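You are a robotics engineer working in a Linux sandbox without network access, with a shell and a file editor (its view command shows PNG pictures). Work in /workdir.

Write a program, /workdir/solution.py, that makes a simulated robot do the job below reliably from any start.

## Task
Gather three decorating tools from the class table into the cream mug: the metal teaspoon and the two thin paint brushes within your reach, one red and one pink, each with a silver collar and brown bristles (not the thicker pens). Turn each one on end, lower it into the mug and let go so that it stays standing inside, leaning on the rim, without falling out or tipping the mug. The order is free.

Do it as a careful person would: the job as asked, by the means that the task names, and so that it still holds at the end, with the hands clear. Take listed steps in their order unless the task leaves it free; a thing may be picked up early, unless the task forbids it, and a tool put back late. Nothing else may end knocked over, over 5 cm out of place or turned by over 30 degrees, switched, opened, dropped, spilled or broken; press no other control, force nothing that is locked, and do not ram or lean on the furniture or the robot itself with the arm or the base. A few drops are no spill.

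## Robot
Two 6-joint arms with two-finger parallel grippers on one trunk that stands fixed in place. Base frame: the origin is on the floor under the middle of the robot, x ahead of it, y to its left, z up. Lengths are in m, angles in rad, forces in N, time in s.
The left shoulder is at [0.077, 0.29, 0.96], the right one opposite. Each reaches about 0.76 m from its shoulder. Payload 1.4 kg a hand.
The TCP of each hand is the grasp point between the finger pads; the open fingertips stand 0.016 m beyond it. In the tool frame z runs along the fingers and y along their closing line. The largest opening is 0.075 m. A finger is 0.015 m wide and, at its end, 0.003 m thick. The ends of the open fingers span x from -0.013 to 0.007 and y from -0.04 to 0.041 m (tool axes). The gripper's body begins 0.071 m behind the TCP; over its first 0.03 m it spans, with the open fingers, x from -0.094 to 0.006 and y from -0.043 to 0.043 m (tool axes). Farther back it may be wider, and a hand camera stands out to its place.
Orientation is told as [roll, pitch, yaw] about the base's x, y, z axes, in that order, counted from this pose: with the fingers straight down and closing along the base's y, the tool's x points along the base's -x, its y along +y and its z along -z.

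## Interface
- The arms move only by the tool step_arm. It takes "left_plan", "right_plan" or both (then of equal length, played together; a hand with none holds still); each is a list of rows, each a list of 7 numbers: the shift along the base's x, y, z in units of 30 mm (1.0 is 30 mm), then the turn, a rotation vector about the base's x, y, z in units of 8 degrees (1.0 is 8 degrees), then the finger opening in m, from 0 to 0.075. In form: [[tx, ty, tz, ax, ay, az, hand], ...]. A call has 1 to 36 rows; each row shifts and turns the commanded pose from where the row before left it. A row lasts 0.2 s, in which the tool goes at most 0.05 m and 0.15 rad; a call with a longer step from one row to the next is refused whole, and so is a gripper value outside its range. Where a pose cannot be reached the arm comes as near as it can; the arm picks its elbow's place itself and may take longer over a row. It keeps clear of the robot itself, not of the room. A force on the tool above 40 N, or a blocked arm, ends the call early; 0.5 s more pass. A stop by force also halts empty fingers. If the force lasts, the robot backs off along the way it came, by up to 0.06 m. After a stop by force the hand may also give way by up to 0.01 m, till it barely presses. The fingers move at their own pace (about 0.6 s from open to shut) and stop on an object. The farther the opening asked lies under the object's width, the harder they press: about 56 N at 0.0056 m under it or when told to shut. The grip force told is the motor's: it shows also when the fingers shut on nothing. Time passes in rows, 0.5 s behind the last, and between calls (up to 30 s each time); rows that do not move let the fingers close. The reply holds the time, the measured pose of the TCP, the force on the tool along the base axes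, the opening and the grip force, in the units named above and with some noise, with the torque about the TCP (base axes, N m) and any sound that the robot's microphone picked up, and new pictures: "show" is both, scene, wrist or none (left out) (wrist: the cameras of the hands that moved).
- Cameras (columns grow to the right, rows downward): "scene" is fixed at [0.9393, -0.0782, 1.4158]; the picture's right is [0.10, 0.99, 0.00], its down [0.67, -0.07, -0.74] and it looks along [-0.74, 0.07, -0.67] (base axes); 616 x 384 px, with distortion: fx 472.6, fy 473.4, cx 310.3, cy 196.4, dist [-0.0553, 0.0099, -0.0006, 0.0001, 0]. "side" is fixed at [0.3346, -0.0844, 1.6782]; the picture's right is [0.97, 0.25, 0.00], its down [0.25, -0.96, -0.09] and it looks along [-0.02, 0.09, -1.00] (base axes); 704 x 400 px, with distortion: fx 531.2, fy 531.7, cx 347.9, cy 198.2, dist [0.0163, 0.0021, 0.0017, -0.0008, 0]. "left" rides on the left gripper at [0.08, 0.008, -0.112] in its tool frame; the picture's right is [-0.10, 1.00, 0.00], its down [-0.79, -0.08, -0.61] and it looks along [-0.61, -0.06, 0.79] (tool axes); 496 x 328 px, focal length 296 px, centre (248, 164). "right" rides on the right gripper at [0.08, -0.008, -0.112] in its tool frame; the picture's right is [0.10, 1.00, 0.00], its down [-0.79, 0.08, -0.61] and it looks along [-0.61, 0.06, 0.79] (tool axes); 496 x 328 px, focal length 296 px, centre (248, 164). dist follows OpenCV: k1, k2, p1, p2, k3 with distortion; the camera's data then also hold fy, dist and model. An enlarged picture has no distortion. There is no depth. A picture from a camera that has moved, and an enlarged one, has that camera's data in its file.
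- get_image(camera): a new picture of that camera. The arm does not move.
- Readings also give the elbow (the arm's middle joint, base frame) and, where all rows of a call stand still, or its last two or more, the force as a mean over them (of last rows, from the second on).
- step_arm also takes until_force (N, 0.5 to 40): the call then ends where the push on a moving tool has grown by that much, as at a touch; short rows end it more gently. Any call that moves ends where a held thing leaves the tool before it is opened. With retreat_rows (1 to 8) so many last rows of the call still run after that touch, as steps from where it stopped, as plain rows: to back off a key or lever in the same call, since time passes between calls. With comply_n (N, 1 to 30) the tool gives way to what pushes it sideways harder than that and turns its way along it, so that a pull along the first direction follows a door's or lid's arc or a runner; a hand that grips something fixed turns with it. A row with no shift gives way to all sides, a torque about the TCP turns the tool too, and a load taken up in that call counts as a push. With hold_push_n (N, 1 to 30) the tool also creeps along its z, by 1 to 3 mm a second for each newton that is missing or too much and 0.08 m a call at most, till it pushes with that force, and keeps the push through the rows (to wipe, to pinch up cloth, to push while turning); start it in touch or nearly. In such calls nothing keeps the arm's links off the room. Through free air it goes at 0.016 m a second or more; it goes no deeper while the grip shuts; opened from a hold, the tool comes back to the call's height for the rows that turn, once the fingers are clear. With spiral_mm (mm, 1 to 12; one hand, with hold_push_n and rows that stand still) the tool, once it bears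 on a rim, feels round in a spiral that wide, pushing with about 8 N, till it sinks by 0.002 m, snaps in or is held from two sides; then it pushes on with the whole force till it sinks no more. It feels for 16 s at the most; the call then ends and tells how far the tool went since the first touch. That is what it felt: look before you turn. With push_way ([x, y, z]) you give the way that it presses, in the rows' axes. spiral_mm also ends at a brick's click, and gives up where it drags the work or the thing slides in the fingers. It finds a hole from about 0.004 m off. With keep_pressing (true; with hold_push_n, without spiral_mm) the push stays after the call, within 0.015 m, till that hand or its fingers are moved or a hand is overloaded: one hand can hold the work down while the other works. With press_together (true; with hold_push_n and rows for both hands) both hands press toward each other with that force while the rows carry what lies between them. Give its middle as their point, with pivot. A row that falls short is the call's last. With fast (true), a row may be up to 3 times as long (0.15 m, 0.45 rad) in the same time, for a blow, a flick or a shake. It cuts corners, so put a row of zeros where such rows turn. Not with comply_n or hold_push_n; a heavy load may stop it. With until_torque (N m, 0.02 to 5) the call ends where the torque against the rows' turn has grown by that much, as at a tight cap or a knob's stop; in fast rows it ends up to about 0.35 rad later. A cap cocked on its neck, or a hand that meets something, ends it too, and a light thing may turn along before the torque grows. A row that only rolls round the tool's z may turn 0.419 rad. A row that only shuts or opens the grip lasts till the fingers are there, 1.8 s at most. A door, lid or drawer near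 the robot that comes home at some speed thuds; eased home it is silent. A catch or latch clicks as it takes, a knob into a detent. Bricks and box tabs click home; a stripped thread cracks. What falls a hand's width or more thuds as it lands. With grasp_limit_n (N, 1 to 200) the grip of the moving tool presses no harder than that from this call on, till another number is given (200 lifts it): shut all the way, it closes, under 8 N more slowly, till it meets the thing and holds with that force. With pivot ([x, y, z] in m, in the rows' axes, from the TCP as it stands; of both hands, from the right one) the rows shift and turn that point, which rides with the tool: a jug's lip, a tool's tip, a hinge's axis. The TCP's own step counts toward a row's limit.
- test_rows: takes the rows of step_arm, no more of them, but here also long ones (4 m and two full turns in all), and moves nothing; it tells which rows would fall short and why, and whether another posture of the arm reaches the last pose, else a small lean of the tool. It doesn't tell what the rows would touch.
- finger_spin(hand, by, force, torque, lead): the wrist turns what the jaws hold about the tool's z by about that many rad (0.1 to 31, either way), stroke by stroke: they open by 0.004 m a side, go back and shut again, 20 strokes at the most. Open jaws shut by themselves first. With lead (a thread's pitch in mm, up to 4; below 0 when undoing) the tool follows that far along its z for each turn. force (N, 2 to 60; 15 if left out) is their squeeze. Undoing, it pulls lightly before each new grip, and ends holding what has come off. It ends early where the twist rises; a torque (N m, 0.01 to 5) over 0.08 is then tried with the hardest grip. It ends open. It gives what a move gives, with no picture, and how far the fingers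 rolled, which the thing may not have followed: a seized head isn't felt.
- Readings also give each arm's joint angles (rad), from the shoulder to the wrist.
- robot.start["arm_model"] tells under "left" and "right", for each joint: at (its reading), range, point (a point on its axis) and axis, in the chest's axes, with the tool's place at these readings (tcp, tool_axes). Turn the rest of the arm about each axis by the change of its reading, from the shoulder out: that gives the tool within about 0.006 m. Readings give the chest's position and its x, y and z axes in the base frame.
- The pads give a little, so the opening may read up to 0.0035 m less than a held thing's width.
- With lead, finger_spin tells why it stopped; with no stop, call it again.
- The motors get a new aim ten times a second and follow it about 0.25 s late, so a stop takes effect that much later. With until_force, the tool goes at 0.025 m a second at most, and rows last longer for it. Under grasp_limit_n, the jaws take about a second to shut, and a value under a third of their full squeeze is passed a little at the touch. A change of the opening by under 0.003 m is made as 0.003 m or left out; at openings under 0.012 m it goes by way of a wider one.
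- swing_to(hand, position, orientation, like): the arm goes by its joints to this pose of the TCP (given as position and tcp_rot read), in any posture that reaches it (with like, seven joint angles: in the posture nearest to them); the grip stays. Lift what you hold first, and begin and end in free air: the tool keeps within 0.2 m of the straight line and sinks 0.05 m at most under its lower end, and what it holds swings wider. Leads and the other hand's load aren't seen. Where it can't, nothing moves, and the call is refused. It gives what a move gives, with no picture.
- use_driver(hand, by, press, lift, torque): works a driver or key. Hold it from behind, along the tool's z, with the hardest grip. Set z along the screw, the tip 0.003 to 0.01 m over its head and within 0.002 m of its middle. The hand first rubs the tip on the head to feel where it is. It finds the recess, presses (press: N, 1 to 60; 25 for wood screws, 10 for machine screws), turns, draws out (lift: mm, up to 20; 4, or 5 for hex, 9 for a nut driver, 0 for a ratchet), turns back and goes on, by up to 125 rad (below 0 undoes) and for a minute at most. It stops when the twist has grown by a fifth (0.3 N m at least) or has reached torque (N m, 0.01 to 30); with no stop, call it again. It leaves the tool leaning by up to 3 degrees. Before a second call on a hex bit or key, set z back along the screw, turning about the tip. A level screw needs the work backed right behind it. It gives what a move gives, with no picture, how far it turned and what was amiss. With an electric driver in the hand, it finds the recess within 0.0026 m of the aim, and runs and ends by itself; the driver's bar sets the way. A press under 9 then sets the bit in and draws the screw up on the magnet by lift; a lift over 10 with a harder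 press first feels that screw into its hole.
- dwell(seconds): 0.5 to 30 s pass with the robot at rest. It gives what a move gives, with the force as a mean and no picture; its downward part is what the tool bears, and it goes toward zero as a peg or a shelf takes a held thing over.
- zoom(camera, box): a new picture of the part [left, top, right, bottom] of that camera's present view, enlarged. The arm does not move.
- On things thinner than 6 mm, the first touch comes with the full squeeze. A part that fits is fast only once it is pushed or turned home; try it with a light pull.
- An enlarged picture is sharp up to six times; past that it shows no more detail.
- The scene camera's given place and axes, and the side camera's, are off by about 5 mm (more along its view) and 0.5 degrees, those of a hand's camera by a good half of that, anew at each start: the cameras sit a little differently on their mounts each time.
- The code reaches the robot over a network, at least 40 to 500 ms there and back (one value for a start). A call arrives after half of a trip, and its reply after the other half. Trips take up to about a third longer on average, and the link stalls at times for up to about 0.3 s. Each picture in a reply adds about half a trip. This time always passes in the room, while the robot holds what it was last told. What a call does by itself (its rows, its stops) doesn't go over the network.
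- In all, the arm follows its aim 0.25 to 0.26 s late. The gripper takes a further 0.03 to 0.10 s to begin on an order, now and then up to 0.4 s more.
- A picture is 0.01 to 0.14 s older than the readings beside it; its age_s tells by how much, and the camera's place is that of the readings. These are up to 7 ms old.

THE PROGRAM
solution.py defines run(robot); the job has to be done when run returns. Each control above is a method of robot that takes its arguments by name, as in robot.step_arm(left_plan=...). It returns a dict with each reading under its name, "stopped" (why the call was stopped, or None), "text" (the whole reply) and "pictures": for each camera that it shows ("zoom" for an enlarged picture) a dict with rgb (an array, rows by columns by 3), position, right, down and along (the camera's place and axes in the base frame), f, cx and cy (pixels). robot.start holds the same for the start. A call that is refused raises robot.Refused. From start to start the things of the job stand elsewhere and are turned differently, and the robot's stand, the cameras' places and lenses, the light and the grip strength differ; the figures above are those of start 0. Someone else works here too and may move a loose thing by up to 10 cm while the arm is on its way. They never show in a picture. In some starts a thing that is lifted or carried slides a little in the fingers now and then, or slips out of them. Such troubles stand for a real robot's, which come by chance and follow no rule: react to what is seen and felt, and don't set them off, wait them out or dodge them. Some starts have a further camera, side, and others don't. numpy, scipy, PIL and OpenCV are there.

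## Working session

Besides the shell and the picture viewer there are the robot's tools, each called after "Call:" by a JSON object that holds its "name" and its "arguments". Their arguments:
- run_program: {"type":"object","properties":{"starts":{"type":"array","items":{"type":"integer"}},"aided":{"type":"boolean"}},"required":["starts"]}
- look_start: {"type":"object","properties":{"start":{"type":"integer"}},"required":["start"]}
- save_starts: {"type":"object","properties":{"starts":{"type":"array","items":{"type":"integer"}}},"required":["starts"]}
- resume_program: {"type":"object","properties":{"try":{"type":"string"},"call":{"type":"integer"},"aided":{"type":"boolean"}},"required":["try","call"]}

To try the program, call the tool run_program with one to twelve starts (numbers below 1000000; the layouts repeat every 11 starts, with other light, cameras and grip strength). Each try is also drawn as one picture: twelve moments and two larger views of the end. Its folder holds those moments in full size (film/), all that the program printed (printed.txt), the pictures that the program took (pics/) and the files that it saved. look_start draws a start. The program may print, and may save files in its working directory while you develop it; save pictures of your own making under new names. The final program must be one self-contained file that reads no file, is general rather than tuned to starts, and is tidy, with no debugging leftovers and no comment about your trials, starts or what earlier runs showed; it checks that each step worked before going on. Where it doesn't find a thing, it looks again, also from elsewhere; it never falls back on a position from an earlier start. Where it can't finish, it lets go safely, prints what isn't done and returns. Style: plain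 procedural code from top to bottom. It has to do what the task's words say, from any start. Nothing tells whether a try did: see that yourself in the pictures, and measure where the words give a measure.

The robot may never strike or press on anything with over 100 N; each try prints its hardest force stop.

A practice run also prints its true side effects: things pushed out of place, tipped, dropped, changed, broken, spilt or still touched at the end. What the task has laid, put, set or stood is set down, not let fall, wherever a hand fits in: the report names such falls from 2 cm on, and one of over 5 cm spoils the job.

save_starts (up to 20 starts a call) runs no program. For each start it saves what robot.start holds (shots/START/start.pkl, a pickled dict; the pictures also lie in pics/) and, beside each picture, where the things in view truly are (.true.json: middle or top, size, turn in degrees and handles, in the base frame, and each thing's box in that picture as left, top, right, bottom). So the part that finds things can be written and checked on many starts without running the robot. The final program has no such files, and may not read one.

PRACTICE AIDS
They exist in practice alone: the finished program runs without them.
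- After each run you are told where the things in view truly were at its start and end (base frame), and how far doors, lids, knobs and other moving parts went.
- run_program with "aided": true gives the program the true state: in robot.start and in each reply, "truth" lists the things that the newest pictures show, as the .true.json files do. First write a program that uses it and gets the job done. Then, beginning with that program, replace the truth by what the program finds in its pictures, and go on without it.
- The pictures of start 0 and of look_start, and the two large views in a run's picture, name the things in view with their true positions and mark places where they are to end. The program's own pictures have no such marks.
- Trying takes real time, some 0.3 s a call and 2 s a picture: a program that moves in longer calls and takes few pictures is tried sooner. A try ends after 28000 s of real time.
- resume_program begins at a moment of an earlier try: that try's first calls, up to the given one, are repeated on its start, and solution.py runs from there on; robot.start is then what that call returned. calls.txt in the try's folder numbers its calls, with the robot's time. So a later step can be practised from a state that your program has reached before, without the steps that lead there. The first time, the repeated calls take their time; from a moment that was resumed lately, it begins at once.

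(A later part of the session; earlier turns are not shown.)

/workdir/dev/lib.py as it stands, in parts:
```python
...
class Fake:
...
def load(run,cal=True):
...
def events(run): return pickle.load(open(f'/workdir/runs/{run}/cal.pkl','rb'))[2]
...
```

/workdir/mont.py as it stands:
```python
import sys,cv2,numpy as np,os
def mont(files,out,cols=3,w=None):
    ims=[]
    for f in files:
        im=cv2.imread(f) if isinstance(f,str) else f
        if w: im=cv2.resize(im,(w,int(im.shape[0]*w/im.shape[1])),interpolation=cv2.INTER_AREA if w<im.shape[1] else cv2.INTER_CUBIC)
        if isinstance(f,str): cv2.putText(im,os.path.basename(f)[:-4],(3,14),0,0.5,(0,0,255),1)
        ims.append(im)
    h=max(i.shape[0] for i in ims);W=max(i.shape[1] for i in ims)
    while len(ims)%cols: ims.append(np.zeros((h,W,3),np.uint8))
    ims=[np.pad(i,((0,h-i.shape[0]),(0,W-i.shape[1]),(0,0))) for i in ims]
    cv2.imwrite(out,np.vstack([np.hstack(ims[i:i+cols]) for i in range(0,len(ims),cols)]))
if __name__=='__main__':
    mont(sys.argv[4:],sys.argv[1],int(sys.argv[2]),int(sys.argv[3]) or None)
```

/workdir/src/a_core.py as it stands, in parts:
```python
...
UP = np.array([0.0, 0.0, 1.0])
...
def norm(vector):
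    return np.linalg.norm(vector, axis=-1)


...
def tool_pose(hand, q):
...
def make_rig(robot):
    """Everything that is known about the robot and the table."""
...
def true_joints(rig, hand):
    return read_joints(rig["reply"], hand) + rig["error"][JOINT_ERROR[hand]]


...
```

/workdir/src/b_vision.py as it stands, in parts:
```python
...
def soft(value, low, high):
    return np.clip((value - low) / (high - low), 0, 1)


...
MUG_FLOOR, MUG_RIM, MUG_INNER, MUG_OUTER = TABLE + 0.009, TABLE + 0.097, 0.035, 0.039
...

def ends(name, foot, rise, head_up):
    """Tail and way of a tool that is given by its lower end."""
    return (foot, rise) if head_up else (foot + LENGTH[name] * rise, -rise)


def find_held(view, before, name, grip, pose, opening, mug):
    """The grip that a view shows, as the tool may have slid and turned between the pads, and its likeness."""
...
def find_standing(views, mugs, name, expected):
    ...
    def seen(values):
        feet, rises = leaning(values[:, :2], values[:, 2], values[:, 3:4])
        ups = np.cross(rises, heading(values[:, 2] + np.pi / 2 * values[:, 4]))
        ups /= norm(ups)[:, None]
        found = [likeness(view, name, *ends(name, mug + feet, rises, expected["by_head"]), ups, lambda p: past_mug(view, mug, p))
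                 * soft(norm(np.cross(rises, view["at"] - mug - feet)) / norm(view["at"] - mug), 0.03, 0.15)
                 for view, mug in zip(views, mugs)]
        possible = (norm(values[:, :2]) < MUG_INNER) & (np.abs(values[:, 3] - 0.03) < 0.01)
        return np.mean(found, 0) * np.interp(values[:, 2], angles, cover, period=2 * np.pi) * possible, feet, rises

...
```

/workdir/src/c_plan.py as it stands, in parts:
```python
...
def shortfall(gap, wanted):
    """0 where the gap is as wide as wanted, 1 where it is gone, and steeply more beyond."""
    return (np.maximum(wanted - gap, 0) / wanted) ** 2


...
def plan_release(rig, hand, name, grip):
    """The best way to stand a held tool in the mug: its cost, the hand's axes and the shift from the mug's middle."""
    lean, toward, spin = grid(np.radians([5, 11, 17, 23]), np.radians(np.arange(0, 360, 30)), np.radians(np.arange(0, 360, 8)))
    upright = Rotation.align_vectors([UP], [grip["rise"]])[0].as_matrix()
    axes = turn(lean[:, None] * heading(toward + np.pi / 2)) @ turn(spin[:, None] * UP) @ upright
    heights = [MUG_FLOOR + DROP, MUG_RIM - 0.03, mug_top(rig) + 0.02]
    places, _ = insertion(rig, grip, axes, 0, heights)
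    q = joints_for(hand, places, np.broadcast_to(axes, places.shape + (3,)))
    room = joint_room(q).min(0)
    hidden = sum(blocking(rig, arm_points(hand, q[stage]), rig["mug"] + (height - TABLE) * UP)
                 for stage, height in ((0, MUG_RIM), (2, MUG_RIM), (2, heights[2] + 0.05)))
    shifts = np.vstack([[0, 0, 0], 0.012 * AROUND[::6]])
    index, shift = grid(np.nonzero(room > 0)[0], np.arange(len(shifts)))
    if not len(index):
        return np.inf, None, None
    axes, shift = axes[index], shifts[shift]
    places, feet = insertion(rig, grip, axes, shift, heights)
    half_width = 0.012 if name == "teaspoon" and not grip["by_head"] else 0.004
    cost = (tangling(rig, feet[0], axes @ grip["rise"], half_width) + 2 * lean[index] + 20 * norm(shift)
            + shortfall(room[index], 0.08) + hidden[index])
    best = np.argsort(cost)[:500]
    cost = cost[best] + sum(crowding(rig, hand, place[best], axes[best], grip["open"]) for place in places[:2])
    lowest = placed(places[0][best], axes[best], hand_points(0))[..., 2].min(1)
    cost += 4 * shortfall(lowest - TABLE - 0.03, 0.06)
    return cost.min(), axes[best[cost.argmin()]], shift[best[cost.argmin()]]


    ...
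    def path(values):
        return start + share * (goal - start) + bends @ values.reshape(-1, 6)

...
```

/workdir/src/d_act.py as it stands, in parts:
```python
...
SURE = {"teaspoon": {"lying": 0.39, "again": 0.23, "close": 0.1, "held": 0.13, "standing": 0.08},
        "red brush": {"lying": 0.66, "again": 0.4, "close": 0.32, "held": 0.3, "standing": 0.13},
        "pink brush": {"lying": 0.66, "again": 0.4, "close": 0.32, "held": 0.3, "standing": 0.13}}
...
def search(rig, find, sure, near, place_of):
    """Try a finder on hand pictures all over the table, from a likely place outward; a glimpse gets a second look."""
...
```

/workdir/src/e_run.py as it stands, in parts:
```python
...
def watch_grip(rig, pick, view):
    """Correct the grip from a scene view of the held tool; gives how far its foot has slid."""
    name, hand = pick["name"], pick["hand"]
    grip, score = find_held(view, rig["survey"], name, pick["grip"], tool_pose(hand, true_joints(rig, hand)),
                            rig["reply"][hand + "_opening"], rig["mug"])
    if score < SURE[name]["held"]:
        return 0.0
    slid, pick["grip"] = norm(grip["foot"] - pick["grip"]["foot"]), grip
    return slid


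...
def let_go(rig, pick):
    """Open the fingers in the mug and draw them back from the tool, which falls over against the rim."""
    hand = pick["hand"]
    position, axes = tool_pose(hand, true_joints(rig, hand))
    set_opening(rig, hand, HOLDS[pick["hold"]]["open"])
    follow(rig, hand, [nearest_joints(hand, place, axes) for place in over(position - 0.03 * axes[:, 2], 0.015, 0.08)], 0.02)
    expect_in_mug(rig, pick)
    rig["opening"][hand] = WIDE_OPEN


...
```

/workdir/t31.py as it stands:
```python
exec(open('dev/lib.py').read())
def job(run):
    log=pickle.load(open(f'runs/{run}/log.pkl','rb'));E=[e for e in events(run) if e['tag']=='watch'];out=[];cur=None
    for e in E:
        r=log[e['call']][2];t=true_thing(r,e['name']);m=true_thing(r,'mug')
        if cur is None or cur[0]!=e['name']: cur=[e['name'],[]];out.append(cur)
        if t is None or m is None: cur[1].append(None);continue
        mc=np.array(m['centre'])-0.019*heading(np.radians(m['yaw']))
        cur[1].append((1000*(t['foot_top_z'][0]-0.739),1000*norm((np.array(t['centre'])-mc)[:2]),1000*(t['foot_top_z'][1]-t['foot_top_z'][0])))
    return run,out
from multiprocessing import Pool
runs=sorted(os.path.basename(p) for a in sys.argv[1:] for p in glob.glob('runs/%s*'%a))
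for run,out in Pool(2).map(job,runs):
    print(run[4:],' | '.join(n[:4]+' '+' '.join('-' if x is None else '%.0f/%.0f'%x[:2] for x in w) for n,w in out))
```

Call:
{"name": "run_program", "arguments": {"starts": [53,54,56,58,61,62,63,64], "aided": true}}

```text
start 53: the program ran to its end; ended at 278 s after 167 calls; force stops 0; side effects: none; picture: runs/022_start53/film.png
truly, at the start (base frame, m): paint brush middle [0.492, 0.172, 0.733], turned -28.0 degrees; desk mug top [0.521, -0.108, 0.739], turned 3.0 degrees; paint brush middle [0.585, 0.023, 0.733], turned -161.0 degrees; teaspoon middle [0.627, -0.235, 0.739], turned 88.0 degrees; mug middle [0.539, -0.107, 0.779], turned 3.0 degrees; work mat middle [0.583, -0.176, 0.731], turned 0.0 degrees; white paper sheet middle [0.579, 0.378, 0.73], its own corners [[0.487, 0.248, 0.73], [0.677, 0.253, 0.73], [0.671, 0.508, 0.73], [0.481, 0.503, 0.73]], 100% lying open; wooden rolling pin middle [0.585, 0.584, 0.743], turned 4.0 degrees; mobile phone middle [0.556, 0.662, 0.734], turned 4.0 degrees
truly, at the end (base frame, m): paint brush middle [0.509, -0.117, 0.803], turned -3.0 degrees; desk mug top [0.523, -0.108, 0.739], turned 3.0 degrees; paint brush middle [0.526, -0.101, 0.795], turned 69.0 degrees; teaspoon middle [0.511, -0.085, 0.804], turned 171.0 degrees
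truly, parts that move: plain cupcake box lid turns from 0 (shut) to 125 (open) degrees: 143.2 at the start, 143.2 to 143.2 on the way, 143.2 at the end; cupcake box lid turns from 0 (shut) to 125 (open) degrees: -0 at the start, -0 to -0 on the way, -0 at the end
.
The teaspoon: it had to be laid down nearer first.
teas r neck t10 r14 h0.56 n0.61 o5.3
teas r bowl t31 r0 h0.49 n0.23 o26.6 m3 held0.37 d5 o26.6 m1 held0.35 d2 o26.6 m0 m3 L4 T2:0.29
red  r collar t31 r-8 h0.86 n0.86 o4.0 m1 held0.94 d7 o4.0 m0 held0.93 d1 o4.0 m0 m1 L11 T2:0.34 R2:0.55
The teaspoon and both brushes stand in the mug.
pink l tail t31 r0 h0.70 n0.66 o2.9 m0 held0.74 d5 o2.9 m0 held0.79 d1 o2.9 m0 m1 L14 T2:0.16 R2:0.45 P2:0.55
cpu 56.2

start 54: the program ran to its end; ended at 251 s after 169 calls; force stops 0; side effects: none; picture: runs/022_start54/film.png
truly, at the start (base frame, m): paint brush middle [0.412, 0.157, 0.733], turned 178.0 degrees; paint brush middle [0.424, -0.008, 0.733], turned 32.0 degrees; teaspoon middle [0.485, -0.291, 0.739], turned 84.0 degrees; mug middle [0.368, -0.172, 0.779], turned 118.0 degrees; work mat middle [0.433, -0.226, 0.731], turned 0.0 degrees; white paper sheet middle [0.429, 0.328, 0.73], its own corners [[0.337, 0.198, 0.73], [0.527, 0.203, 0.73], [0.521, 0.458, 0.73], [0.331, 0.453, 0.73]], 100% lying open; wooden rolling pin middle [0.435, 0.534, 0.743], turned 4.0 degrees; wooden rolling pin middle [0.56, -0.229, 0.743], turned 80.0 degrees; mobile phone middle [0.406, 0.612, 0.734], turned 4.0 degrees; dusting pouch middle [0.644, -0.128, 0.774], turned 40.0 degrees; yellow fondant bag middle [0.647, -0.269, 0.74], turned 2.0 degrees; cornflour pot middle [0.644, -0.128, 0.749], turned 0.0 degrees; plain cupcake middle [0.61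, 0.424, 0.763], turned 93.0 degrees; plain cupcake middle [0.608, 0.345, 0.763], turned -113.0 degrees; cupcake box lid middle [0.654, 0.379, 0.793], turned to -0.0 degrees (shut 0.0, open 125.0); dusting pouch middle [0.587, 0.213, 0.78], turned 80.0 degrees
truly, at the end (base frame, m): paint brush middle [0.358, -0.182, 0.804], turned 121.0 degrees; paint brush middle [0.384, -0.186, 0.794], turned 162.0 degrees; teaspoon middle [0.386, -0.204, 0.802], turned 116.0 degrees; mobile phone middle [0.406, 0.612, 0.734], turned 4.0 degrees; wooden rolling pin middle [0.435, 0.534, 0.743], turned 4.0 degrees; mobile phone middle [0.399, 0.752, 0.734], turned -1.0 degrees
truly, parts that move: cupcake box lid turns from 0 (shut) to 125 (open) degrees: -0 at the start, -0 to -0 on the way, -0 at the end; plain cupcake box lid turns from 0 (shut) to 125 (open) degrees: 143.2 at the start, 143.2 to 143.2 on the way, 143.2 at the end
.
teas r handle t31 r0 h0.69 n0.51 o7.0 m2 held0.46 d6 o7.0 m0 held0.25 d5 o7.0 m0 m0 L9 T2:0.21
red  r tail t24 r6 h0.73 n0.72 o2.7 m1 held0.93 d6 o2.9 m0 held0.90 d3 o2.9 m0 m0 L17 T2:0.16 R2:0.43
The teaspoon and both brushes stand in the mug.
pink r collar t10 r8 h0.87 n0.85 o4.2 m1 held0.81 d4 o4.2 m1 held0.78 d4 o4.2 m1 m4 L16 T2:0.17 R2:0.47 P2:0.58
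cpu 64.2

start 56: the program ran to its end; ended at 249 s after 142 calls; force stops 0; side effects: none; picture: runs/022_start56/film.png
truly, at the start (base frame, m): paint brush middle [0.306, 0.213, 0.733], turned 7.0 degrees; desk mug top [0.346, -0.035, 0.738], turned 122.0 degrees; paint brush middle [0.409, 0.127, 0.733], turned -107.0 degrees; teaspoon middle [0.517, -0.127, 0.739], turned 119.0 degrees; mug middle [0.335, -0.018, 0.778], turned 122.0 degrees; work mat middle [0.537, -0.066, 0.731], turned 45.0 degrees; dusting pouch middle [0.335, 0.353, 0.78], turned 125.0 degrees; fluted pastry cutter middle [0.391, 0.312, 0.748], turned 45.0 degrees; large round pastry cutter middle [0.469, 0.266, 0.745], turned 45.0 degrees; cornflour pot middle [0.335, 0.353, 0.749], turned 45.0 degrees; white paper sheet middle [0.142, 0.323, 0.73], its own corners [[0.17, 0.166, 0.73], [0.3, 0.304, 0.73], [0.115, 0.48, 0.73], [-0.015, 0.342, 0.73]], 100% lying open; wooden rolling pin middle [0.629, 0.022, 0.743], turned 125.0 degrees; dusting pouch middle [0.617, 0.152, 0.774], turned 85.0 degrees; glass ramekin middle [0.557, 0.303, 0.749], turned 45.0 degrees; buttercream tub lid middle [0.467, 0.424, 0.772], turned 145.0 degrees; plain cupcake middle [0.257, 0.462, 0.763], turned -68.0 degrees
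truly, at the end (base frame, m): paint brush middle [0.344, -0.047, 0.803], turned -75.0 degrees; desk mug top [0.346, -0.034, 0.738], turned 123.0 degrees; paint brush middle [0.357, -0.043, 0.799], turned 161.0 degrees; teaspoon middle [0.335, -0.009, 0.803], turned 123.0 degrees; cupcake box lid middle [0.266, 0.518, 0.793], turned to -0.0 degrees (shut 0.0, open 125.0); plain cupcake middle [0.259, 0.574, 0.763], turned -145.0 degrees; plain cupcake middle [0.202, 0.519, 0.763], turned 138.0 degrees; cupcake box middle [0.258, 0.518, 0.765], turned 44.0 degrees; plain cupcake middle [0.314, 0.517, 0.763], turned 9.0 degrees; plain cupcake middle [0.257, 0.462, 0.763], turned -68.0 degrees; large mint fondant bag middle [0.011, 0.677, 0.74], turned 135.0 degrees; wooden rolling pin middle [0.001, 0.473, 0.743], turned 49.0 degrees; dusting pouch middle [0.335, 0.353, 0.78], turned 125.0 degrees
truly, parts that move: cupcake box lid turns from 0 (shut) to 125 (open) degrees: -0 at the start, -0 to -0 on the way, -0 at the end
.
teas r bowl t24 r0 h0.83 n0.72 o27.0 m4 held0.27 d5 o27.0 m0 held0.27 d3 o27.0 m0 m2 L11 T2:0.32
red  l tail t-10 r0 h0.89 n0.50 o2.9 m0 held0.82 d8 o2.9 m0 held0.78 d2 o2.9 m0 m1 L21 T2:0.24 R2:0.56
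The teaspoon and both brushes stand in the mug.
pink l collar t-10 r0 h0.81 n0.52 o4.3 m1 held0.87 d6 o4.3 m1 held0.73 d1 o4.3 m1 m1 L26 T2:0.28 R2:0.50 P2:0.40
cpu 53.8

start 58: the program ran to its end; ended at 240 s after 166 calls; force stops 0; side effects: none; picture: runs/022_start58/film.png
truly, at the start (base frame, m): paint brush middle [0.515, 0.319, 0.733], turned 16.0 degrees; desk mug top [0.504, 0.002, 0.739], turned -91.0 degrees; paint brush middle [0.522, 0.15, 0.733], turned -166.0 degrees; teaspoon middle [0.581, -0.177, 0.739], turned -172.0 degrees; mug middle [0.504, -0.016, 0.779], turned -91.0 degrees; white paper sheet middle [0.579, 0.478, 0.73], its own corners [[0.487, 0.348, 0.73], [0.677, 0.353, 0.73], [0.671, 0.608, 0.73], [0.481, 0.603, 0.73]], 100% lying open; wooden rolling pin middle [0.585, 0.684, 0.743], turned 4.0 degrees; mobile phone middle [0.556, 0.762, 0.734], turned 4.0 degrees; work mat middle [0.583, -0.076, 0.731], turned 0.0 degrees
truly, at the end (base frame, m): paint brush middle [0.492, -0.005, 0.802], turned 32.0 degrees; desk mug top [0.504, 0.002, 0.739], turned -91.0 degrees; paint brush middle [0.505, 0.013, 0.795], turned 41.0 degrees; teaspoon middle [0.514, -0.019, 0.806], turned -59.0 degrees
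truly, parts that move: cupcake box lid turns from 0 (shut) to 125 (open) degrees: -0 at the start, -0 to -0 on the way, -0 at the end; plain cupcake box lid turns from 0 (shut) to 125 (open) degrees: 143.2 at the start, 143.2 to 143.2 on the way, 143.2 at the end
.
teas r bowl t31 r0 h0.39 n0.47 o27.3 m2 held0.34 d5 o27.3 m0 held0.38 d1 o27.3 m0 m0 L2 T2:0.17
red  l collar t31 r0 h0.85 n0.86 o4.3 m1 held0.90 d6 o4.3 m0 held0.90 d1 o4.3 m0 m1 L8 T2:0.13 R2:0.58
The teaspoon and both brushes stand in the mug.
pink l tail t31 r0 h0.73 n0.69 o2.7 m1 held0.86 d4 o2.7 m1 held0.72 d3 o2.7 m1 m2 L12 T2:0.19 R2:0.49 P2:0.49
cpu 54.5

start 61: the program ran to its end; ended at 418 s after 262 calls; force stops 0; side effects: none; picture: runs/022_start61/film.png
truly, at the start (base frame, m): paint brush middle [0.47, 0.178, 0.733], turned 14.0 degrees; desk mug top [0.454, -0.161, 0.739], turned 146.0 degrees; paint brush middle [0.527, 0.034, 0.733], turned 40.0 degrees; teaspoon middle [0.454, -0.271, 0.739], turned 164.0 degrees; wooden rolling pin middle [0.485, 0.584, 0.743], turned 4.0 degrees; white paper sheet middle [0.479, 0.378, 0.73], its own corners [[0.387, 0.248, 0.73], [0.577, 0.253, 0.73], [0.571, 0.508, 0.73], [0.381, 0.503, 0.73]], 100% lying open; mobile phone middle [0.456, 0.662, 0.734], turned 4.0 degrees; mug middle [0.439, -0.151, 0.779], turned 146.0 degrees; work mat middle [0.483, -0.176, 0.731], turned 0.0 degrees; plain cupcake middle [0.66, 0.474, 0.763], turned 93.0 degrees; plain cupcake middle [0.658, 0.395, 0.763], turned -113.0 degrees; mobile phone middle [0.449, 0.802, 0.734], turned -1.0 degrees; cupcake box lid middle [0.704, 0.429, 0.793], turned to -0.0 degrees (shut 0.0, open 125.0); cupcake box middle [0.699, 0.434, 0.765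], turned -1.0 degrees; large mint fondant bag middle [0.636, 0.721, 0.74], turned 90.0 degrees; dusting pouch middle [0.637, 0.263, 0.78], turned 80.0 degrees
truly, at the end (base frame, m): paint brush middle [0.43, -0.163, 0.812], turned -5.0 degrees; desk mug top [0.455, -0.156, 0.739], turned 147.0 degrees; paint brush middle [0.464, -0.149, 0.795], turned 176.0 degrees; teaspoon middle [0.466, -0.17, 0.8], turned 116.0 degrees
truly, parts that move: cupcake box lid turns from 0 (shut) to 125 (open) degrees: -0 at the start, -0 to -0 on the way, -0 at the end; plain cupcake box lid turns from 0 (shut) to 125 (open) degrees: 143.2 at the start, 143.2 to 143.2 on the way, 143.2 at the end
.
The teaspoon: it could not be lowered into the mug.
teas r bowl t24 r0 h0.64 n0.46 o27.3 m3 held0.13 d19 o27.3 m1 held0.17 d41 o27.3 m2 held0.28 d47 o27.3 m2 held0.16 d35 o27.3 m0 held0.23 d35 o27.3 m0 held0.19 d33 o27.3
teas r handle t-10 r6 h0.32 n0.25 o7.6 m1 held0.29 d11 o7.3 m1 held0.29 d5 o7.3 m0 m0 L7 T2:0.11
red  r tail t24 r-3 h0.66 n0.44 o3.2 m2 held0.86 d8 o2.9 m0 held0.85 d2 o2.9 m0 m1 L18 T2:0.13 R2:0.64
The pink brush: it no longer lay where it had been seen.
pink r tail t24 r6 h0.29 . .
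The teaspoon and both brushes stand in the mug.
pink l tail t24 r0 h0.78 n0.71 o2.7 m0 held0.81 d9 o2.7 m0 held0.81 d1 o2.7 m1 m3 L17 T2:0.20 R2:0.66 P2:0.58
cpu 95.0

start 62: the program ran to its end; ended at 255 s after 171 calls; force stops 0; side effects: none; picture: runs/022_start62/film.png
truly, at the start (base frame, m): paint brush middle [0.556, 0.253, 0.733], turned 173.0 degrees; desk mug top [0.525, -0.045, 0.739], turned -106.0 degrees; paint brush middle [0.531, 0.138, 0.733], turned 44.0 degrees; teaspoon middle [0.564, -0.322, 0.738], turned -79.0 degrees; mug middle [0.52, -0.062, 0.779], turned -106.0 degrees; wooden rolling pin middle [0.585, 0.634, 0.743], turned 4.0 degrees; white paper sheet middle [0.579, 0.428, 0.73], its own corners [[0.487, 0.298, 0.73], [0.677, 0.303, 0.73], [0.671, 0.558, 0.73], [0.481, 0.553, 0.73]], 100% lying open; mobile phone middle [0.556, 0.712, 0.734], turned 4.0 degrees; work mat middle [0.583, -0.126, 0.731], turned 0.0 degrees; mobile phone middle [0.549, 0.852, 0.734], turned -1.0 degrees
truly, at the end (base frame, m): paint brush middle [0.505, -0.056, 0.808], turned -174.0 degrees; desk mug top [0.525, -0.045, 0.739], turned -106.0 degrees; paint brush middle [0.517, -0.042, 0.794], turned -32.0 degrees; teaspoon middle [0.526, -0.023, 0.803], turned -91.0 degrees
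truly, parts that move: plain cupcake box lid turns from 0 (shut) to 125 (open) degrees: 143.2 at the start, 143.2 to 143.2 on the way, 143.2 at the end; cupcake box lid turns from 0 (shut) to 125 (open) degrees: -0 at the start, -0 to -0 on the way, -0 at the end
.
teas r handle t31 r0 h0.42 n0.45 o7.2 m1 held0.49 d3 o7.2 m0 held0.39 d1 o7.2 m1 m1 L13 T2:0.24
red  r tail t31 r0 h0.78 n0.79 o3.0 m0 held0.87 d2 o3.0 m0 held0.83 d2 o3.0 m2 m2 L10 T2:0.16 R2:0.67
The teaspoon and both brushes stand in the mug.
pink l collar t31 r0 h0.80 n0.84 o4.2 m1 held0.74 d8 o4.2 m0 held0.74 d2 o4.2 m0 m0 L14 T2:0.16 R2:0.51 P2:0.65
cpu 58.7

start 63: the program ran to its end; ended at 311 s after 156 calls; force stops 0; side effects: none; picture: runs/022_start63/film.png
truly, at the start (base frame, m): paint brush middle [0.262, 0.193, 0.733], turned 60.0 degrees; desk mug top [0.417, -0.061, 0.739], turned 134.0 degrees; paint brush middle [0.37, 0.17, 0.733], turned -177.0 degrees; teaspoon middle [0.575, -0.1, 0.739], turned 65.0 degrees; mug middle [0.405, -0.048, 0.779], turned 134.0 degrees; dusting pouch middle [0.335, 0.353, 0.78], turned 125.0 degrees; fluted pastry cutter middle [0.391, 0.312, 0.748], turned 45.0 degrees; cornflour pot middle [0.335, 0.353, 0.749], turned 45.0 degrees; large round pastry cutter middle [0.469, 0.267, 0.745], turned 45.0 degrees; white paper sheet middle [0.142, 0.323, 0.73], its own corners [[0.17, 0.166, 0.73], [0.3, 0.304, 0.73], [0.115, 0.48, 0.73], [-0.016, 0.342, 0.73]], 100% lying open; work mat middle [0.537, -0.066, 0.731], turned 45.0 degrees; plain cupcake middle [0.257, 0.462, 0.763], turned -68.0 degrees; buttercream tub lid middle [0.467, 0.425, 0.772], turned 145.0 degrees; cupcake box lid middle [0.266, 0.518, 0.793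], turned to -0.0 degrees (shut 0.0, open 125.0); glass ramekin middle [0.557, 0.304, 0.749], turned 45.0 degrees; buttercream tub middle [0.467, 0.425, 0.751], turned 145.0 degrees
truly, at the end (base frame, m): paint brush middle [0.407, -0.07, 0.803], turned -124.0 degrees; desk mug top [0.417, -0.06, 0.739], turned 134.0 degrees; paint brush middle [0.417, -0.072, 0.795], turned 129.0 degrees; teaspoon middle [0.439, -0.07, 0.803], turned 154.0 degrees; cupcake box lid middle [0.266, 0.518, 0.793], turned to -0.0 degrees (shut 0.0, open 125.0); plain cupcake middle [0.259, 0.574, 0.763], turned -145.0 degrees; plain cupcake middle [0.202, 0.519, 0.763], turned 138.0 degrees; cupcake box middle [0.258, 0.518, 0.765], turned 44.0 degrees; plain cupcake middle [0.314, 0.517, 0.763], turned 9.0 degrees; plain cupcake middle [0.257, 0.462, 0.763], turned -68.0 degrees; large mint fondant bag middle [0.011, 0.677, 0.74], turned 135.0 degrees; dusting pouch middle [0.335, 0.353, 0.78], turned 125.0 degrees; wooden rolling pin middle [0.001, 0.473, 0.743], turned 49.0 degrees; gel pen middle [0.462, 0.606, 0.735], turned 37.0 degrees; bottle photo prop middle [0.306, 0.82, 0.732], turned 41.0 degrees; cornflour pot middle [0.335, 0.353, 0.749], turned 45.0 degrees
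truly, parts that move: cupcake box lid turns from 0 (shut) to 125 (open) degrees: -0 at the start, -0 to -0 on the way, -0 at the end
.
teas r handle t31 r0 h0.55 n0.31 o6.8 m3 held0.27 d2 o6.8 m0 held0.24 d2 o6.8 m0 m0 L11 T2:0.18
red  l tail t-10 r0 h0.92 n0.47 o3.0 m1 held0.85 d9 o3.0 m0 held0.80 d7 o3.0 m1 m1 L23 T2:0.24 R2:0.69
The teaspoon and both brushes stand in the mug.
pink l collar t-10 r8 h0.75 n0.46 o3.8 m0 held0.79 d5 o3.8 m0 held0.77 d2 o3.8 m0 m0 L16 T2:0.25 R2:0.51 P2:0.50
cpu 59.6

start 64: the program ran to its end; ended at 308 s after 199 calls; force stops 0; side effects: none; picture: runs/022_start64/film.png
truly, at the start (base frame, m): paint brush middle [0.492, 0.172, 0.733], turned -28.0 degrees; desk mug top [0.521, -0.108, 0.739], turned 3.0 degrees; paint brush middle [0.585, 0.023, 0.733], turned -161.0 degrees; teaspoon middle [0.627, -0.235, 0.739], turned 88.0 degrees; mug middle [0.539, -0.107, 0.779], turned 3.0 degrees; wooden rolling pin middle [0.585, 0.584, 0.743], turned 4.0 degrees; mobile phone middle [0.556, 0.662, 0.734], turned 4.0 degrees; white paper sheet middle [0.579, 0.378, 0.73], its own corners [[0.487, 0.248, 0.73], [0.677, 0.253, 0.73], [0.671, 0.508, 0.73], [0.481, 0.503, 0.73]], 100% lying open; work mat middle [0.583, -0.176, 0.731], turned 0.0 degrees; mobile phone middle [0.549, 0.802, 0.734], turned -1.0 degrees
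truly, at the end (base frame, m): paint brush middle [0.52, -0.093, 0.803], turned -102.0 degrees; desk mug top [0.523, -0.108, 0.739], turned 3.0 degrees; paint brush middle [0.518, -0.114, 0.794], turned -124.0 degrees; teaspoon middle [0.528, -0.083, 0.805], turned 55.0 degrees
truly, parts that move: plain cupcake box lid turns from 0 (shut) to 125 (open) degrees: 143.2 at the start, 143.2 to 143.2 on the way, 143.2 at the end; cupcake box lid turns from 0 (shut) to 125 (open) degrees: -0 at the start, -0 to -0 on the way, -0 at the end
.
The teaspoon: it had to be laid down nearer first.
teas r neck t10 r14 h0.51 n0.58 o1.9
teas r bowl t31 r0 h0.34 n0.23 o26.7 m1 held0.28 d5 o26.7 m0 held0.27 d2 o26.7 m1 m4 L4 T2:0.25
red  r collar t31 r-4 h0.87 n0.84 o4.0 m1 held0.86 d2 o4.0 m1 held0.97 d4 o4.0 m0 m4 L10 T2:0.20 R2:0.57
The teaspoon and both brushes stand in the mug.
pink l tail t24 r0 h0.74 n0.74 o2.8 m1 held0.93 d5 o2.8 m0 held0.81 d2 o2.8 m1 m2 L21 T2:0.19 R2:0.57 P2:0.36
cpu 64.8
```

```bash
cd /workdir && C=4 python3 t16.py teas entry 022_start61 && python3 t39.py 022 && python3 t31.py 022 2>&1 | tail -12
```

```text
start53 teas r36 l31 (fit top 3 foot14) | red  r31 l35 (fit top 1 foot 5) | pink r31 l36 (fit top 4 foot 1)
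start54 teas r30 l24 (fit top 9 foot31) | red  r32 l37 (fit top 1 foot 1) | pink r32 l34 (fit top 3 foot 3)
start56 teas r43 l34 (fit top 6 foot 2) | red  r30 l29 (fit top 6 foot25) | pink r30 l36 (fit top 3 foot14)
start58 teas r36 l30 (fit top 2 foot33) | red  r31 l35 (fit top 1 foot 3) | pink r33 l37 (fit top 3 foot 1)
start61 teas r30 l27 (fit top 2 foot 3) | red  r31 l35 (fit top 3 foot 4) | pink r32 l22 (fit top 3 foot 5)
start62 teas r30 l22 (fit top 1 foot 7) | red  r33 l37 (fit top 3 foot23) | pink r33 l29 (fit top 3 foot21)
start63 teas r31 l20 (fit top 3 foot 2) | red  r31 l35 (fit top 4 foot 5) | pink r31 l36 (fit top 2 foot 7)
start64 teas r38 l31 (fit top 2 foot29) | red  r32 l37 (fit top 1 foot 6) | pink r32 l36 (fit top 3 foot13)
start53 teas 121/7 99/8 52/6 5/4 | red  159/16 100/12 52/11 -1/11 | pink 160/27 97/28 57/19 2/14
start54 teas 118/13 90/10 40/8 -2/4 | red  156/19 93/19 48/14 1/12 | pink 157/22 95/19 51/18 5/8
start56 teas 124/17 98/16 53/13 6/9 | red  148/21 97/25 50/17 1/9 | pink 144/31 94/32 49/28 1/18
start58 teas 113/12 102/5 48/5 1/6 | red  146/15 106/14 57/9 5/12 | pink 165/8 88/9 47/9 2/6
start61 teas 119/18 103/18 117/29 119/20 111/18 119/18 107/20 97/11 44/7 -2/4 | red  159/25 94/16 53/14 -1/10 | pink 141/30 97/33 55/32 5/23
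start62 teas 112/11 91/14 48/14 -1/7 | red  164/5 107/5 56/6 9/7 | pink 157/28 92/36 45/33 -1/25
start63 teas 114/16 94/12 47/13 0/11 | red  152/16 99/18 53/16 7/12 | pink 151/28 92/32 47/26 -1/24
start64 teas 119/9 105/7 62/5 9/2 | red  150/22 96/18 51/15 3/13 | pink 141/36 94/33 48/29 3/17
```

View /workdir/v/m.png

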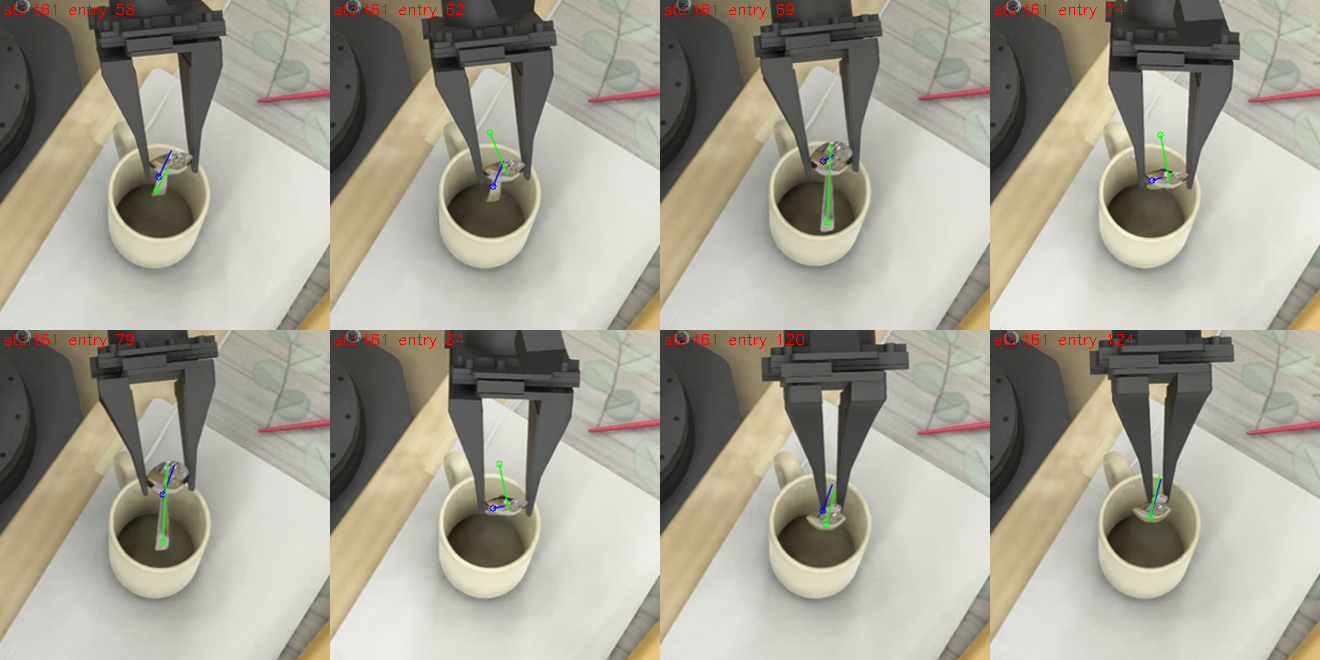

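```bash
cd /workdir && cat > t54.py <<'E'
# held-tool fits against the angle between the tool and the line of sight
exec(open('dev/lib.py').read())
def job(run):
    log=pickle.load(open(f'runs/{run}/log.pkl','rb'));rig=make_rig(Fake(log[0][2]));out=[]
    for e in events(run):
        if e['tag']!='entry' or 'found' not in e: continue
        c=e['call']
        while 'left_joint angles' not in log[c][2] or log[c][0]=='zoom': c-=1
        rig['reply']=log[c][2];rig['error']=e['error']
        p,R=tool_pose(e['hand'],true_joints(rig,e['hand']));s=rig['scene_at']-p;s/=norm(s)
        g,f=e['grip'],e['found'][0]
        out.append((e['name'][:4],g['by_head'],np.degrees(np.arccos(s@R@g['rise'])),1000*norm(f['foot']-g['foot']),e['found'][1],run,e['call'],np.degrees(np.arccos(s[2]))))
    return out
from multiprocessing import Pool
R=sum(Pool(2).map(job,sorted(os.path.basename(p) for a in sys.argv[1:] for p in glob.glob('runs/%s*'%a))),[])
print('camera from vertical',np.percentile([r[7] for r in R],[0,10,50,90,100]))
for r in sorted(R,key=lambda r:r[2])[:45]: print('%s %d a%.0f d%.0f s%.2f %s %d cam%.0f'%r)
print('large d');
for r in sorted(R,key=lambda r:-r[3])[:14]: print('%s %d a%.0f d%.0f s%.2f %s %d cam%.0f'%r)
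E
python3 t54.py 019 020 021 022
```

```text
camera from vertical [18.091 36.526 55.015 64.118 68.423]
teas 1 a3 d47 s0.28 022_start61 69 cam19
teas 1 a3 d35 s0.16 022_start61 74 cam18
teas 1 a3 d33 s0.19 022_start61 84 cam18
teas 1 a8 d41 s0.17 022_start61 62 cam18
teas 0 a8 d11 s0.29 022_start61 120 cam19
teas 1 a8 d19 s0.13 022_start61 58 cam19
teas 1 a9 d35 s0.23 022_start61 79 cam19
teas 0 a12 d5 s0.29 022_start61 124 cam19
red  1 a14 d3 s0.71 019_start113 100 cam28
red  1 a16 d3 s0.70 019_start113 96 cam31
red  0 a22 d2 s0.85 022_start61 171 cam20
teas 0 a23 d13 s0.21 021_start57 58 cam37
red  0 a24 d8 s0.86 022_start61 167 cam22
teas 1 a26 d4 s0.17 019_start113 56 cam30
teas 1 a27 d9 s0.21 019_start113 52 cam30
teas 0 a27 d7 s0.17 021_start57 54 cam38
teas 0 a29 d6 s0.16 020_start51 54 cam36
teas 0 a30 d1 s0.24 020_start51 58 cam35
red  0 a32 d1 s0.84 020_start51 102 cam36
red  0 a32 d6 s0.97 020_start51 98 cam39
red  1 a32 d2 s0.93 021_start57 102 cam39
pink 1 a33 d3 s0.73 021_start57 146 cam39
pink 1 a33 d3 s0.48 019_start126 144 cam43
teas 0 a33 d10 s0.37 019_start140 58 cam44
pink 0 a34 d1 s0.81 022_start61 237 cam22
teas 0 a34 d2 s0.27 022_start63 51 cam43
teas 0 a34 d2 s0.24 022_start63 55 cam42
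pink 0 a35 d9 s0.81 022_start61 233 cam23
teas 0 a35 d3 s0.34 019_start140 62 cam43
pink 1 a36 d7 s0.72 021_start54 168 cam50
red  0 a36 d1 s0.86 021_start54 124 cam51
red  1 a36 d5 s0.76 020_start143 94 cam55
red  0 a36 d3 s0.72 019_start140 109 cam44
red  1 a36 d6 s0.98 021_start57 98 cam42
teas 0 a36 d1 s0.22 021_start55 56 cam44
teas 0 a36 d7 s0.27 021_start55 52 cam46
pink 1 a37 d5 s0.76 021_start57 142 cam42
pink 1 a37 d8 s0.56 019_start126 140 cam46
red  0 a37 d16 s0.79 019_start140 105 cam45
teas 1 a37 d5 s0.28 022_start64 85 cam39
red  1 a37 d2 s0.85 021_start59 105 cam48
teas 1 a37 d2 s0.27 022_start64 89 cam39
pink 0 a38 d5 s0.93 022_start64 173 cam40
red  0 a38 d7 s0.80 022_start63 96 cam44
teas 0 a38 d1 s0.39 022_start62 61 cam47
large d
teas 1 a3 d47 s0.28 022_start61 69 cam19
teas 1 a8 d41 s0.17 022_start61 62 cam18
teas 1 a9 d35 s0.23 022_start61 79 cam19
teas 1 a3 d35 s0.16 022_start61 74 cam18
teas 1 a3 d33 s0.19 022_start61 84 cam18
pink 1 a49 d20 s0.52 019_start38 184 cam64
teas 0 a50 d20 s0.10 021_start107 73 cam56
teas 1 a8 d19 s0.13 022_start61 58 cam19
red  0 a37 d16 s0.79 019_start140 105 cam45
teas 0 a45 d15 s0.31 021_start52 52 cam55
red  1 a42 d14 s0.73 020_start143 91 cam58
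teas 0 a23 d13 s0.21 021_start57 58 cam37
red  0 a46 d13 s0.67 019_start107 107 cam58
pink 1 a51 d12 s0.62 021_start52 157 cam59
```

```bash
cd /workdir && python3 - <<'E'
import re
p='src/b_vision.py';s=open(p).read()
s=s.replace('''def ends(name, foot, rise, head_up):''','''def side_on(eye, spots, ways):
    """How much of their length tools show to a camera: 0 when they point at it, 1 when they lie across its view."""
    return norm(np.cross(ways, eye - spots)) / norm(eye - spots)


def ends(name, foot, rise, head_up):''')
s=s.replace('''soft(norm(np.cross(rises, view["at"] - mug - feet)) / norm(view["at"] - mug), 0.03, 0.15)''','''soft(side_on(view["at"], mug + feet, rises), 0.03, 0.15)''')
open(p,'w').write(s)
p='src/c_plan.py';s=open(p).read()
s=s.replace('''                 for stage, height in ((0, MUG_RIM), (2, MUG_RIM), (2, heights[2] + 0.05)))
''','''                 for stage, height in ((0, MUG_RIM), (2, MUG_RIM), (2, heights[2] + 0.05)))
    hidden += 3 * shortfall(side_on(rig["scene_at"], rig["mug"] + 0.18 * UP, axes @ grip["rise"]), 0.5)
''')
open(p,'w').write(s)
p='src/d_act.py';s=open(p).read()
s=s.replace('''    grip, score = find_held(view, rig["survey"], name, pick["grip"], tool_pose(hand, true_joints(rig, hand)),
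                            rig["reply"][hand + "_opening"], rig["mug"])
    if score < SURE[name]["held"]:
''','''    position, axes = tool_pose(hand, true_joints(rig, hand))
    grip, score = find_held(view, rig["survey"], name, pick["grip"], (position, axes), rig["reply"][hand + "_opening"], rig["mug"])
    if score < SURE[name]["held"] or side_on(view["at"], position, axes @ pick["grip"]["rise"]) < 0.2:
''')
open(p,'w').write(s)
E
grep -n "side_on" src/*.py; python3 - <<'E'
import glob,json,numpy as np,pickle,os,re
rows={}
for f in glob.glob('/workdir/shots/*/start.pkl'):
    s=int(f.split('/')[-2]);d=pickle.load(open(f,'rb'));p=d['pictures']['scene'];rows[s]=(p['position'],p['along'],p['f'],p['rgb'].shape)
for f in glob.glob('/workdir/runs/*/pics/000_scene.json'):
    s=int(re.search(r'start(\d+)',f).group(1))
    if s not in rows:
        p=json.load(open(f));rows[s]=(p.get('position'),p.get('along'),p.get('f'),None)
ran={int(re.search(r'start(\d+)',f).group(1)) for f in glob.glob('/workdir/runs/0[12]*')}
out=[]
for s,(p,a,f,sh) in rows.items():
    d=np.array(p)-[0.45,0,0.8];out.append((np.degrees(np.arccos(d[2]/np.linalg.norm(d))),np.degrees(np.arctan2(d[1],d[0])),np.linalg.norm(d),s,f,s in ran))
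out.sort()
print(len(out))
for o in out[:16]+out[-8:]: print('%.0f az%.0f d%.2f s%d f%.0f %s'%o)
print('az');out.sort(key=lambda o:o[1])
for o in out[:8]+out[-8:]: print('%.0f az%.0f d%.2f s%d f%.0f %s'%o)
print('d');out.sort(key=lambda o:o[2])
for o in out[:6]+out[-6:]: print('%.0f az%.0f d%.2f s%d f%.0f %s'%o)
E
```

```text
src/b_vision.py:249:def side_on(eye, spots, ways):
src/b_vision.py:315:                 * soft(side_on(view["at"], mug + feet, rises), 0.03, 0.15)
src/c_plan.py:153:    hidden += 3 * shortfall(side_on(rig["scene_at"], rig["mug"] + 0.18 * UP, axes @ grip["rise"]), 0.5)
124
22 az16 d0.82 s131 f444 False
24 az-94 d0.87 s113 f400 True
25 az-29 d0.81 s41 f376 True
26 az-76 d0.91 s61 f423 True
28 az23 d0.91 s120 f493 False
28 az1 d1.18 s103 f493 False
28 az15 d0.81 s19 f418 False
30 az-33 d0.96 s9 f424 True
30 az4 d0.82 s4 f477 False
30 az-5 d0.90 s10 f493 False
31 az2 d0.82 s26 f493 True
31 az-3 d0.82 s125 f447 False
32 az-10 d0.89 s123 f409 False
32 az-35 d0.90 s57 f493 True
32 az-19 d0.88 s16 f384 False
32 az58 d0.94 s32 f490 True
53 az-8 d1.08 s144 f493 False
53 az-39 d0.87 s31 f434 True
54 az8 d1.28 s124 f493 False
54 az27 d0.97 s141 f493 False
55 az20 d0.96 s135 f493 False
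55 az-28 d1.31 s29 f493 True
56 az13 d0.94 s47 f493 True
57 az33 d0.97 s157 f493 False
az
53 az-115 d0.86 s38 f493 True
47 az-97 d0.83 s143 f468 True
24 az-94 d0.87 s113 f400 True
52 az-84 d1.16 s107 f493 True
37 az-77 d0.87 s126 f407 True
26 az-76 d0.91 s61 f423 True
47 az-56 d0.87 s54 f420 True
49 az-55 d0.77 s8 f422 False
33 az63 d1.21 s147 f493 False
34 az67 d0.85 s30 f482 True
40 az69 d1.25 s27 f493 True
51 az75 d0.89 s137 f493 True
33 az78 d0.85 s111 f481 False
42 az87 d1.01 s20 f493 True
37 az88 d1.23 s140 f493 True
37 az117 d1.06 s7 f316 True
d
48 az7 d0.74 s56 f493 True
49 az-55 d0.77 s8 f422 False
49 az-27 d0.77 s48 f436 True
47 az-5 d0.77 s136 f492 False
47 az-16 d0.77 s132 f473 False
38 az-5 d0.77 s133 f444 False
54 az8 d1.28 s124 f493 False
51 az3 d1.28 s36 f493 True
37 az50 d1.29 s149 f493 False
55 az-28 d1.31 s29 f493 True
36 az14 d1.35 s64 f493 True
38 az-48 d1.65 s21 f493 True
```

```bash
cd /workdir && python3 t39.py 019 020 021 2>&1 | cut -c1-170; C=3 python3 t16.py all stand,above 021_start53
```

```text
start107 teas r29 l18 (fit top35 foot 7) | red  r32 l35 (fit top 1 foot 3) | pink r31 l25 (fit top 1 foot 2)
start113 teas r38 l31 (fit top 1 foot 5) | red  r32 l35 (fit top 1 foot 7) | pink r33 l25 (fit top 1 foot 9)
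start126 teas r30 l33 (fit top 1 foot 6) | red  r33 l16 (fit top 3 foot 2) | pink r32 l34 (fit top 2 foot 2)
start137 teas r36 l31 (fit top 4 foot 7) | red  r30 l35 (fit top 1 foot19) | pink r32 l36 (fit top 2 foot 2)
start140 teas r33 l25 (fit top 4 foot 3) | red  r31 l27 (fit top 3 foot 6) | pink r30 l36 (fit top 5 foot 5)
start143 red  r32 l37 (fit top 6 foot 2) | pink r30 l36 (fit top 2 foot 2)
start38 red  r34 l25 (fit top 2 foot 9) | pink r32 l36 (fit top 3 foot 1)
start143 teas r32 l20 (fit top 2 foot 4) | red  r32 l37 (fit top 1 foot34) | pink r31 l36 (fit top 1 foot 2)
start38 teas r36 l26 (fit top 1 foot 5) | red  r34 l25 (fit top 1 foot 2) | pink r32 l36 (fit top 1 foot 4)
start47 teas r37 l32 (fit top 2 foot13) | red  r32 l37 (fit top 6 foot39) | pink r33 l37 (fit top 3 foot 1)
start48 teas r38 l31 (fit top 1 foot 9) | red  r32 l35 (fit top 2 foot 3) | pink r32 l36 (fit top 3 foot 9)
start49 teas r39 l32 (fit top 4 foot 1) | red  r32 l37 (fit top 3 foot 2) | pink r30 l32 (fit top 5 foot 3)
start50 teas r30 l25 (fit top13 foot22) | red  r32 l37 (fit top 1 foot 2) | pink r35 l37 (fit top 4 foot16)
start51 teas r32 l23 (fit top35 foot 9) | red  r32 l37 (fit top 2 foot 3) | pink r32 l34 (fit top 3 foot 6)
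start52 teas r28 l32 (fit top 5 foot 5) | red  r32 l25 (fit top 1 foot 3) | pink r31 l33 (fit top 3 foot 3)
start107 teas r30 l24 (fit top 1 foot 4) | red  r31 l35 (fit top 3 foot 1) | pink r31 l34 (fit top 3 foot23)
start52 teas r32 l15 (fit top 8 foot 6) | red  r34 l35 (fit top 1 foot15) | pink r31 l34 (fit top 2 foot23)
start53 teas r27 l34 (fit top16 foot46) | red  r30 l23 (fit top 1 foot10) | pink r16 l29 (fit top15 foot10)
start54 teas r32 l21 (fit top35 foot26) | red  r32 l37 (fit top10 foot15) | pink r31 l36 (fit top32 foot40)
start55 teas r32 l22 (fit top28 foot12) | red  r32 l37 (fit top 2 foot12) | pink r33 l36 (fit top 1 foot 9)
start56 teas r43 l34 (fit top55 foot43) | red  r30 l27 (fit top 9 foot20) | pink r30 l36 (fit top28 foot19)
start57 teas r33 l19 (fit top27 foot22) | red  r32 l35 (fit top 3 foot 4) | pink r32 l36 (fit top 2 foot 5)
start58 teas r37 l32 (fit top 3 foot28) | red  r30 l35 (fit top 1 foot 3) | pink r31 l24 (fit top 4 foot 2)
start59 teas r33 l18 (fit top 6 foot10) | red  r32 l35 (fit top 9 foot10) | pink r32 l36 (fit top 2 foot42)
start60 teas r39 l32 (fit top 2 foot 2) | red  r30 l35 (fit top 3 foot 1) | pink r33 l36 (fit top 3 foot11)
```

View /workdir/v/m.png

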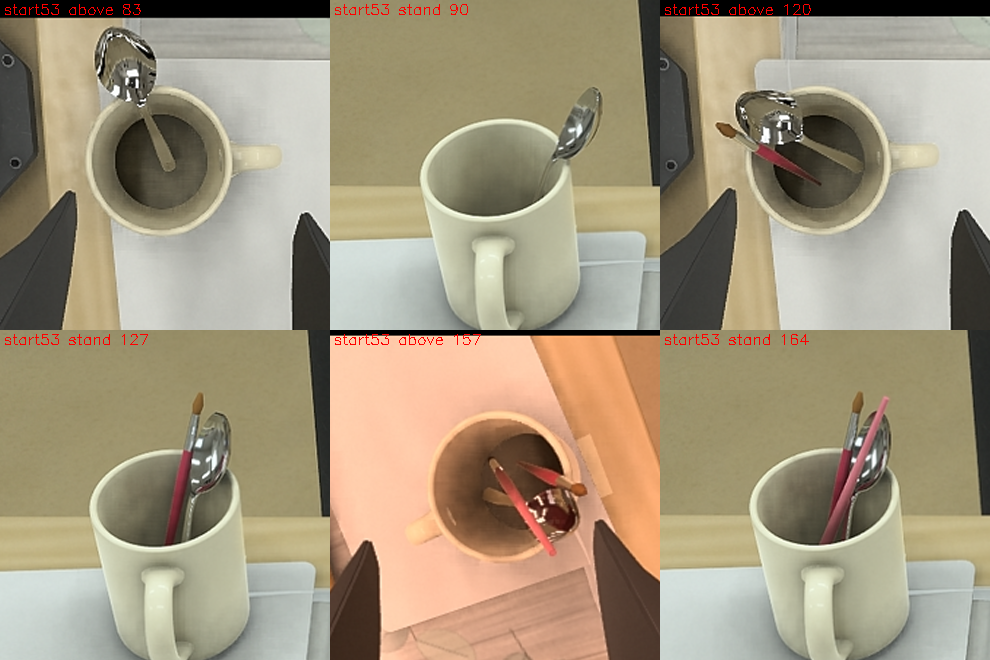

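```bash
cd /workdir && cat > t55.py <<'E'
# replay plan_release for later tools: separation of the planned lean direction from the standing tools
exec(open('dev/lib.py').read())
def job(run):
    log=pickle.load(open(f'runs/{run}/log.pkl','rb'));rig=make_rig(Fake(log[0][2]));out=[];seen=set()
    for e in events(run):
        if e['tag']!='entry' or e['name'] in seen or not e['standing']: continue
        seen.add(e['name']);rig['mug']=e['mug'];rig['standing']=e['standing'];rig['error']=e['error']
        t0=time.time();cost,axes,shift=plan_release(rig,e['hand'],e['name'],e['grip'])
        r=axes@e['grip']['rise'];a=np.arctan2(r[1],r[0])
        sep=[abs((np.degrees(a-np.arctan2(*(s['foot']+s['rise']*(0.11-s['foot'][2])/s['rise'][2])[1::-1]))+180)%360-180) for s in e['standing'].values()]
        out.append((min(sep),np.degrees(np.arccos(r[2])),cost,run,e['name'],time.time()-t0))
    return out
from multiprocessing import Pool
R=sum(Pool(2).map(job,sorted(os.path.basename(p) for a in sys.argv[1:] for p in glob.glob('runs/%s*'%a))),[])
print(len(R),'sep',np.percentile([r[0] for r in R],[0,5,10,25,50,75]),'cost',np.percentile([r[2] for r in R],[50,90,100]),'lean',np.percentile([r[1] for r in R],[0,10,50,90]))
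for r in sorted(R)[:14]: print('sep%.0f lean%.0f cost%.1f %s %s %.1fs'%r)
E
python3 t55.py 019 020 021 022
```

```text
64 sep [  1.477   3.878  15.314  28.006  59.078 122.534] cost [2.928 4.81  6.495] lean [ 5. 11. 17. 17.]
sep1 lean11 cost4.2 019_start107 pink brush 0.2s
sep3 lean17 cost2.8 019_start38 pink brush 0.1s
sep3 lean11 cost3.9 021_start60 pink brush 0.1s
sep4 lean11 cost4.3 021_start57 pink brush 0.1s
sep5 lean17 cost4.7 021_start54 pink brush 0.1s
sep12 lean11 cost6.1 021_start53 pink brush 0.0s
sep15 lean17 cost4.9 019_start140 pink brush 0.1s
sep16 lean11 cost3.2 021_start59 pink brush 0.1s
sep18 lean17 cost6.5 022_start53 pink brush 0.0s
sep18 lean11 cost1.6 019_start143 pink brush 0.1s
sep20 lean11 cost1.9 021_start53 red brush 0.1s
sep22 lean11 cost2.6 020_start48 pink brush 0.2s
sep23 lean11 cost3.3 021_start58 pink brush 0.1s
sep24 lean23 cost5.3 022_start64 pink brush 0.0s
```

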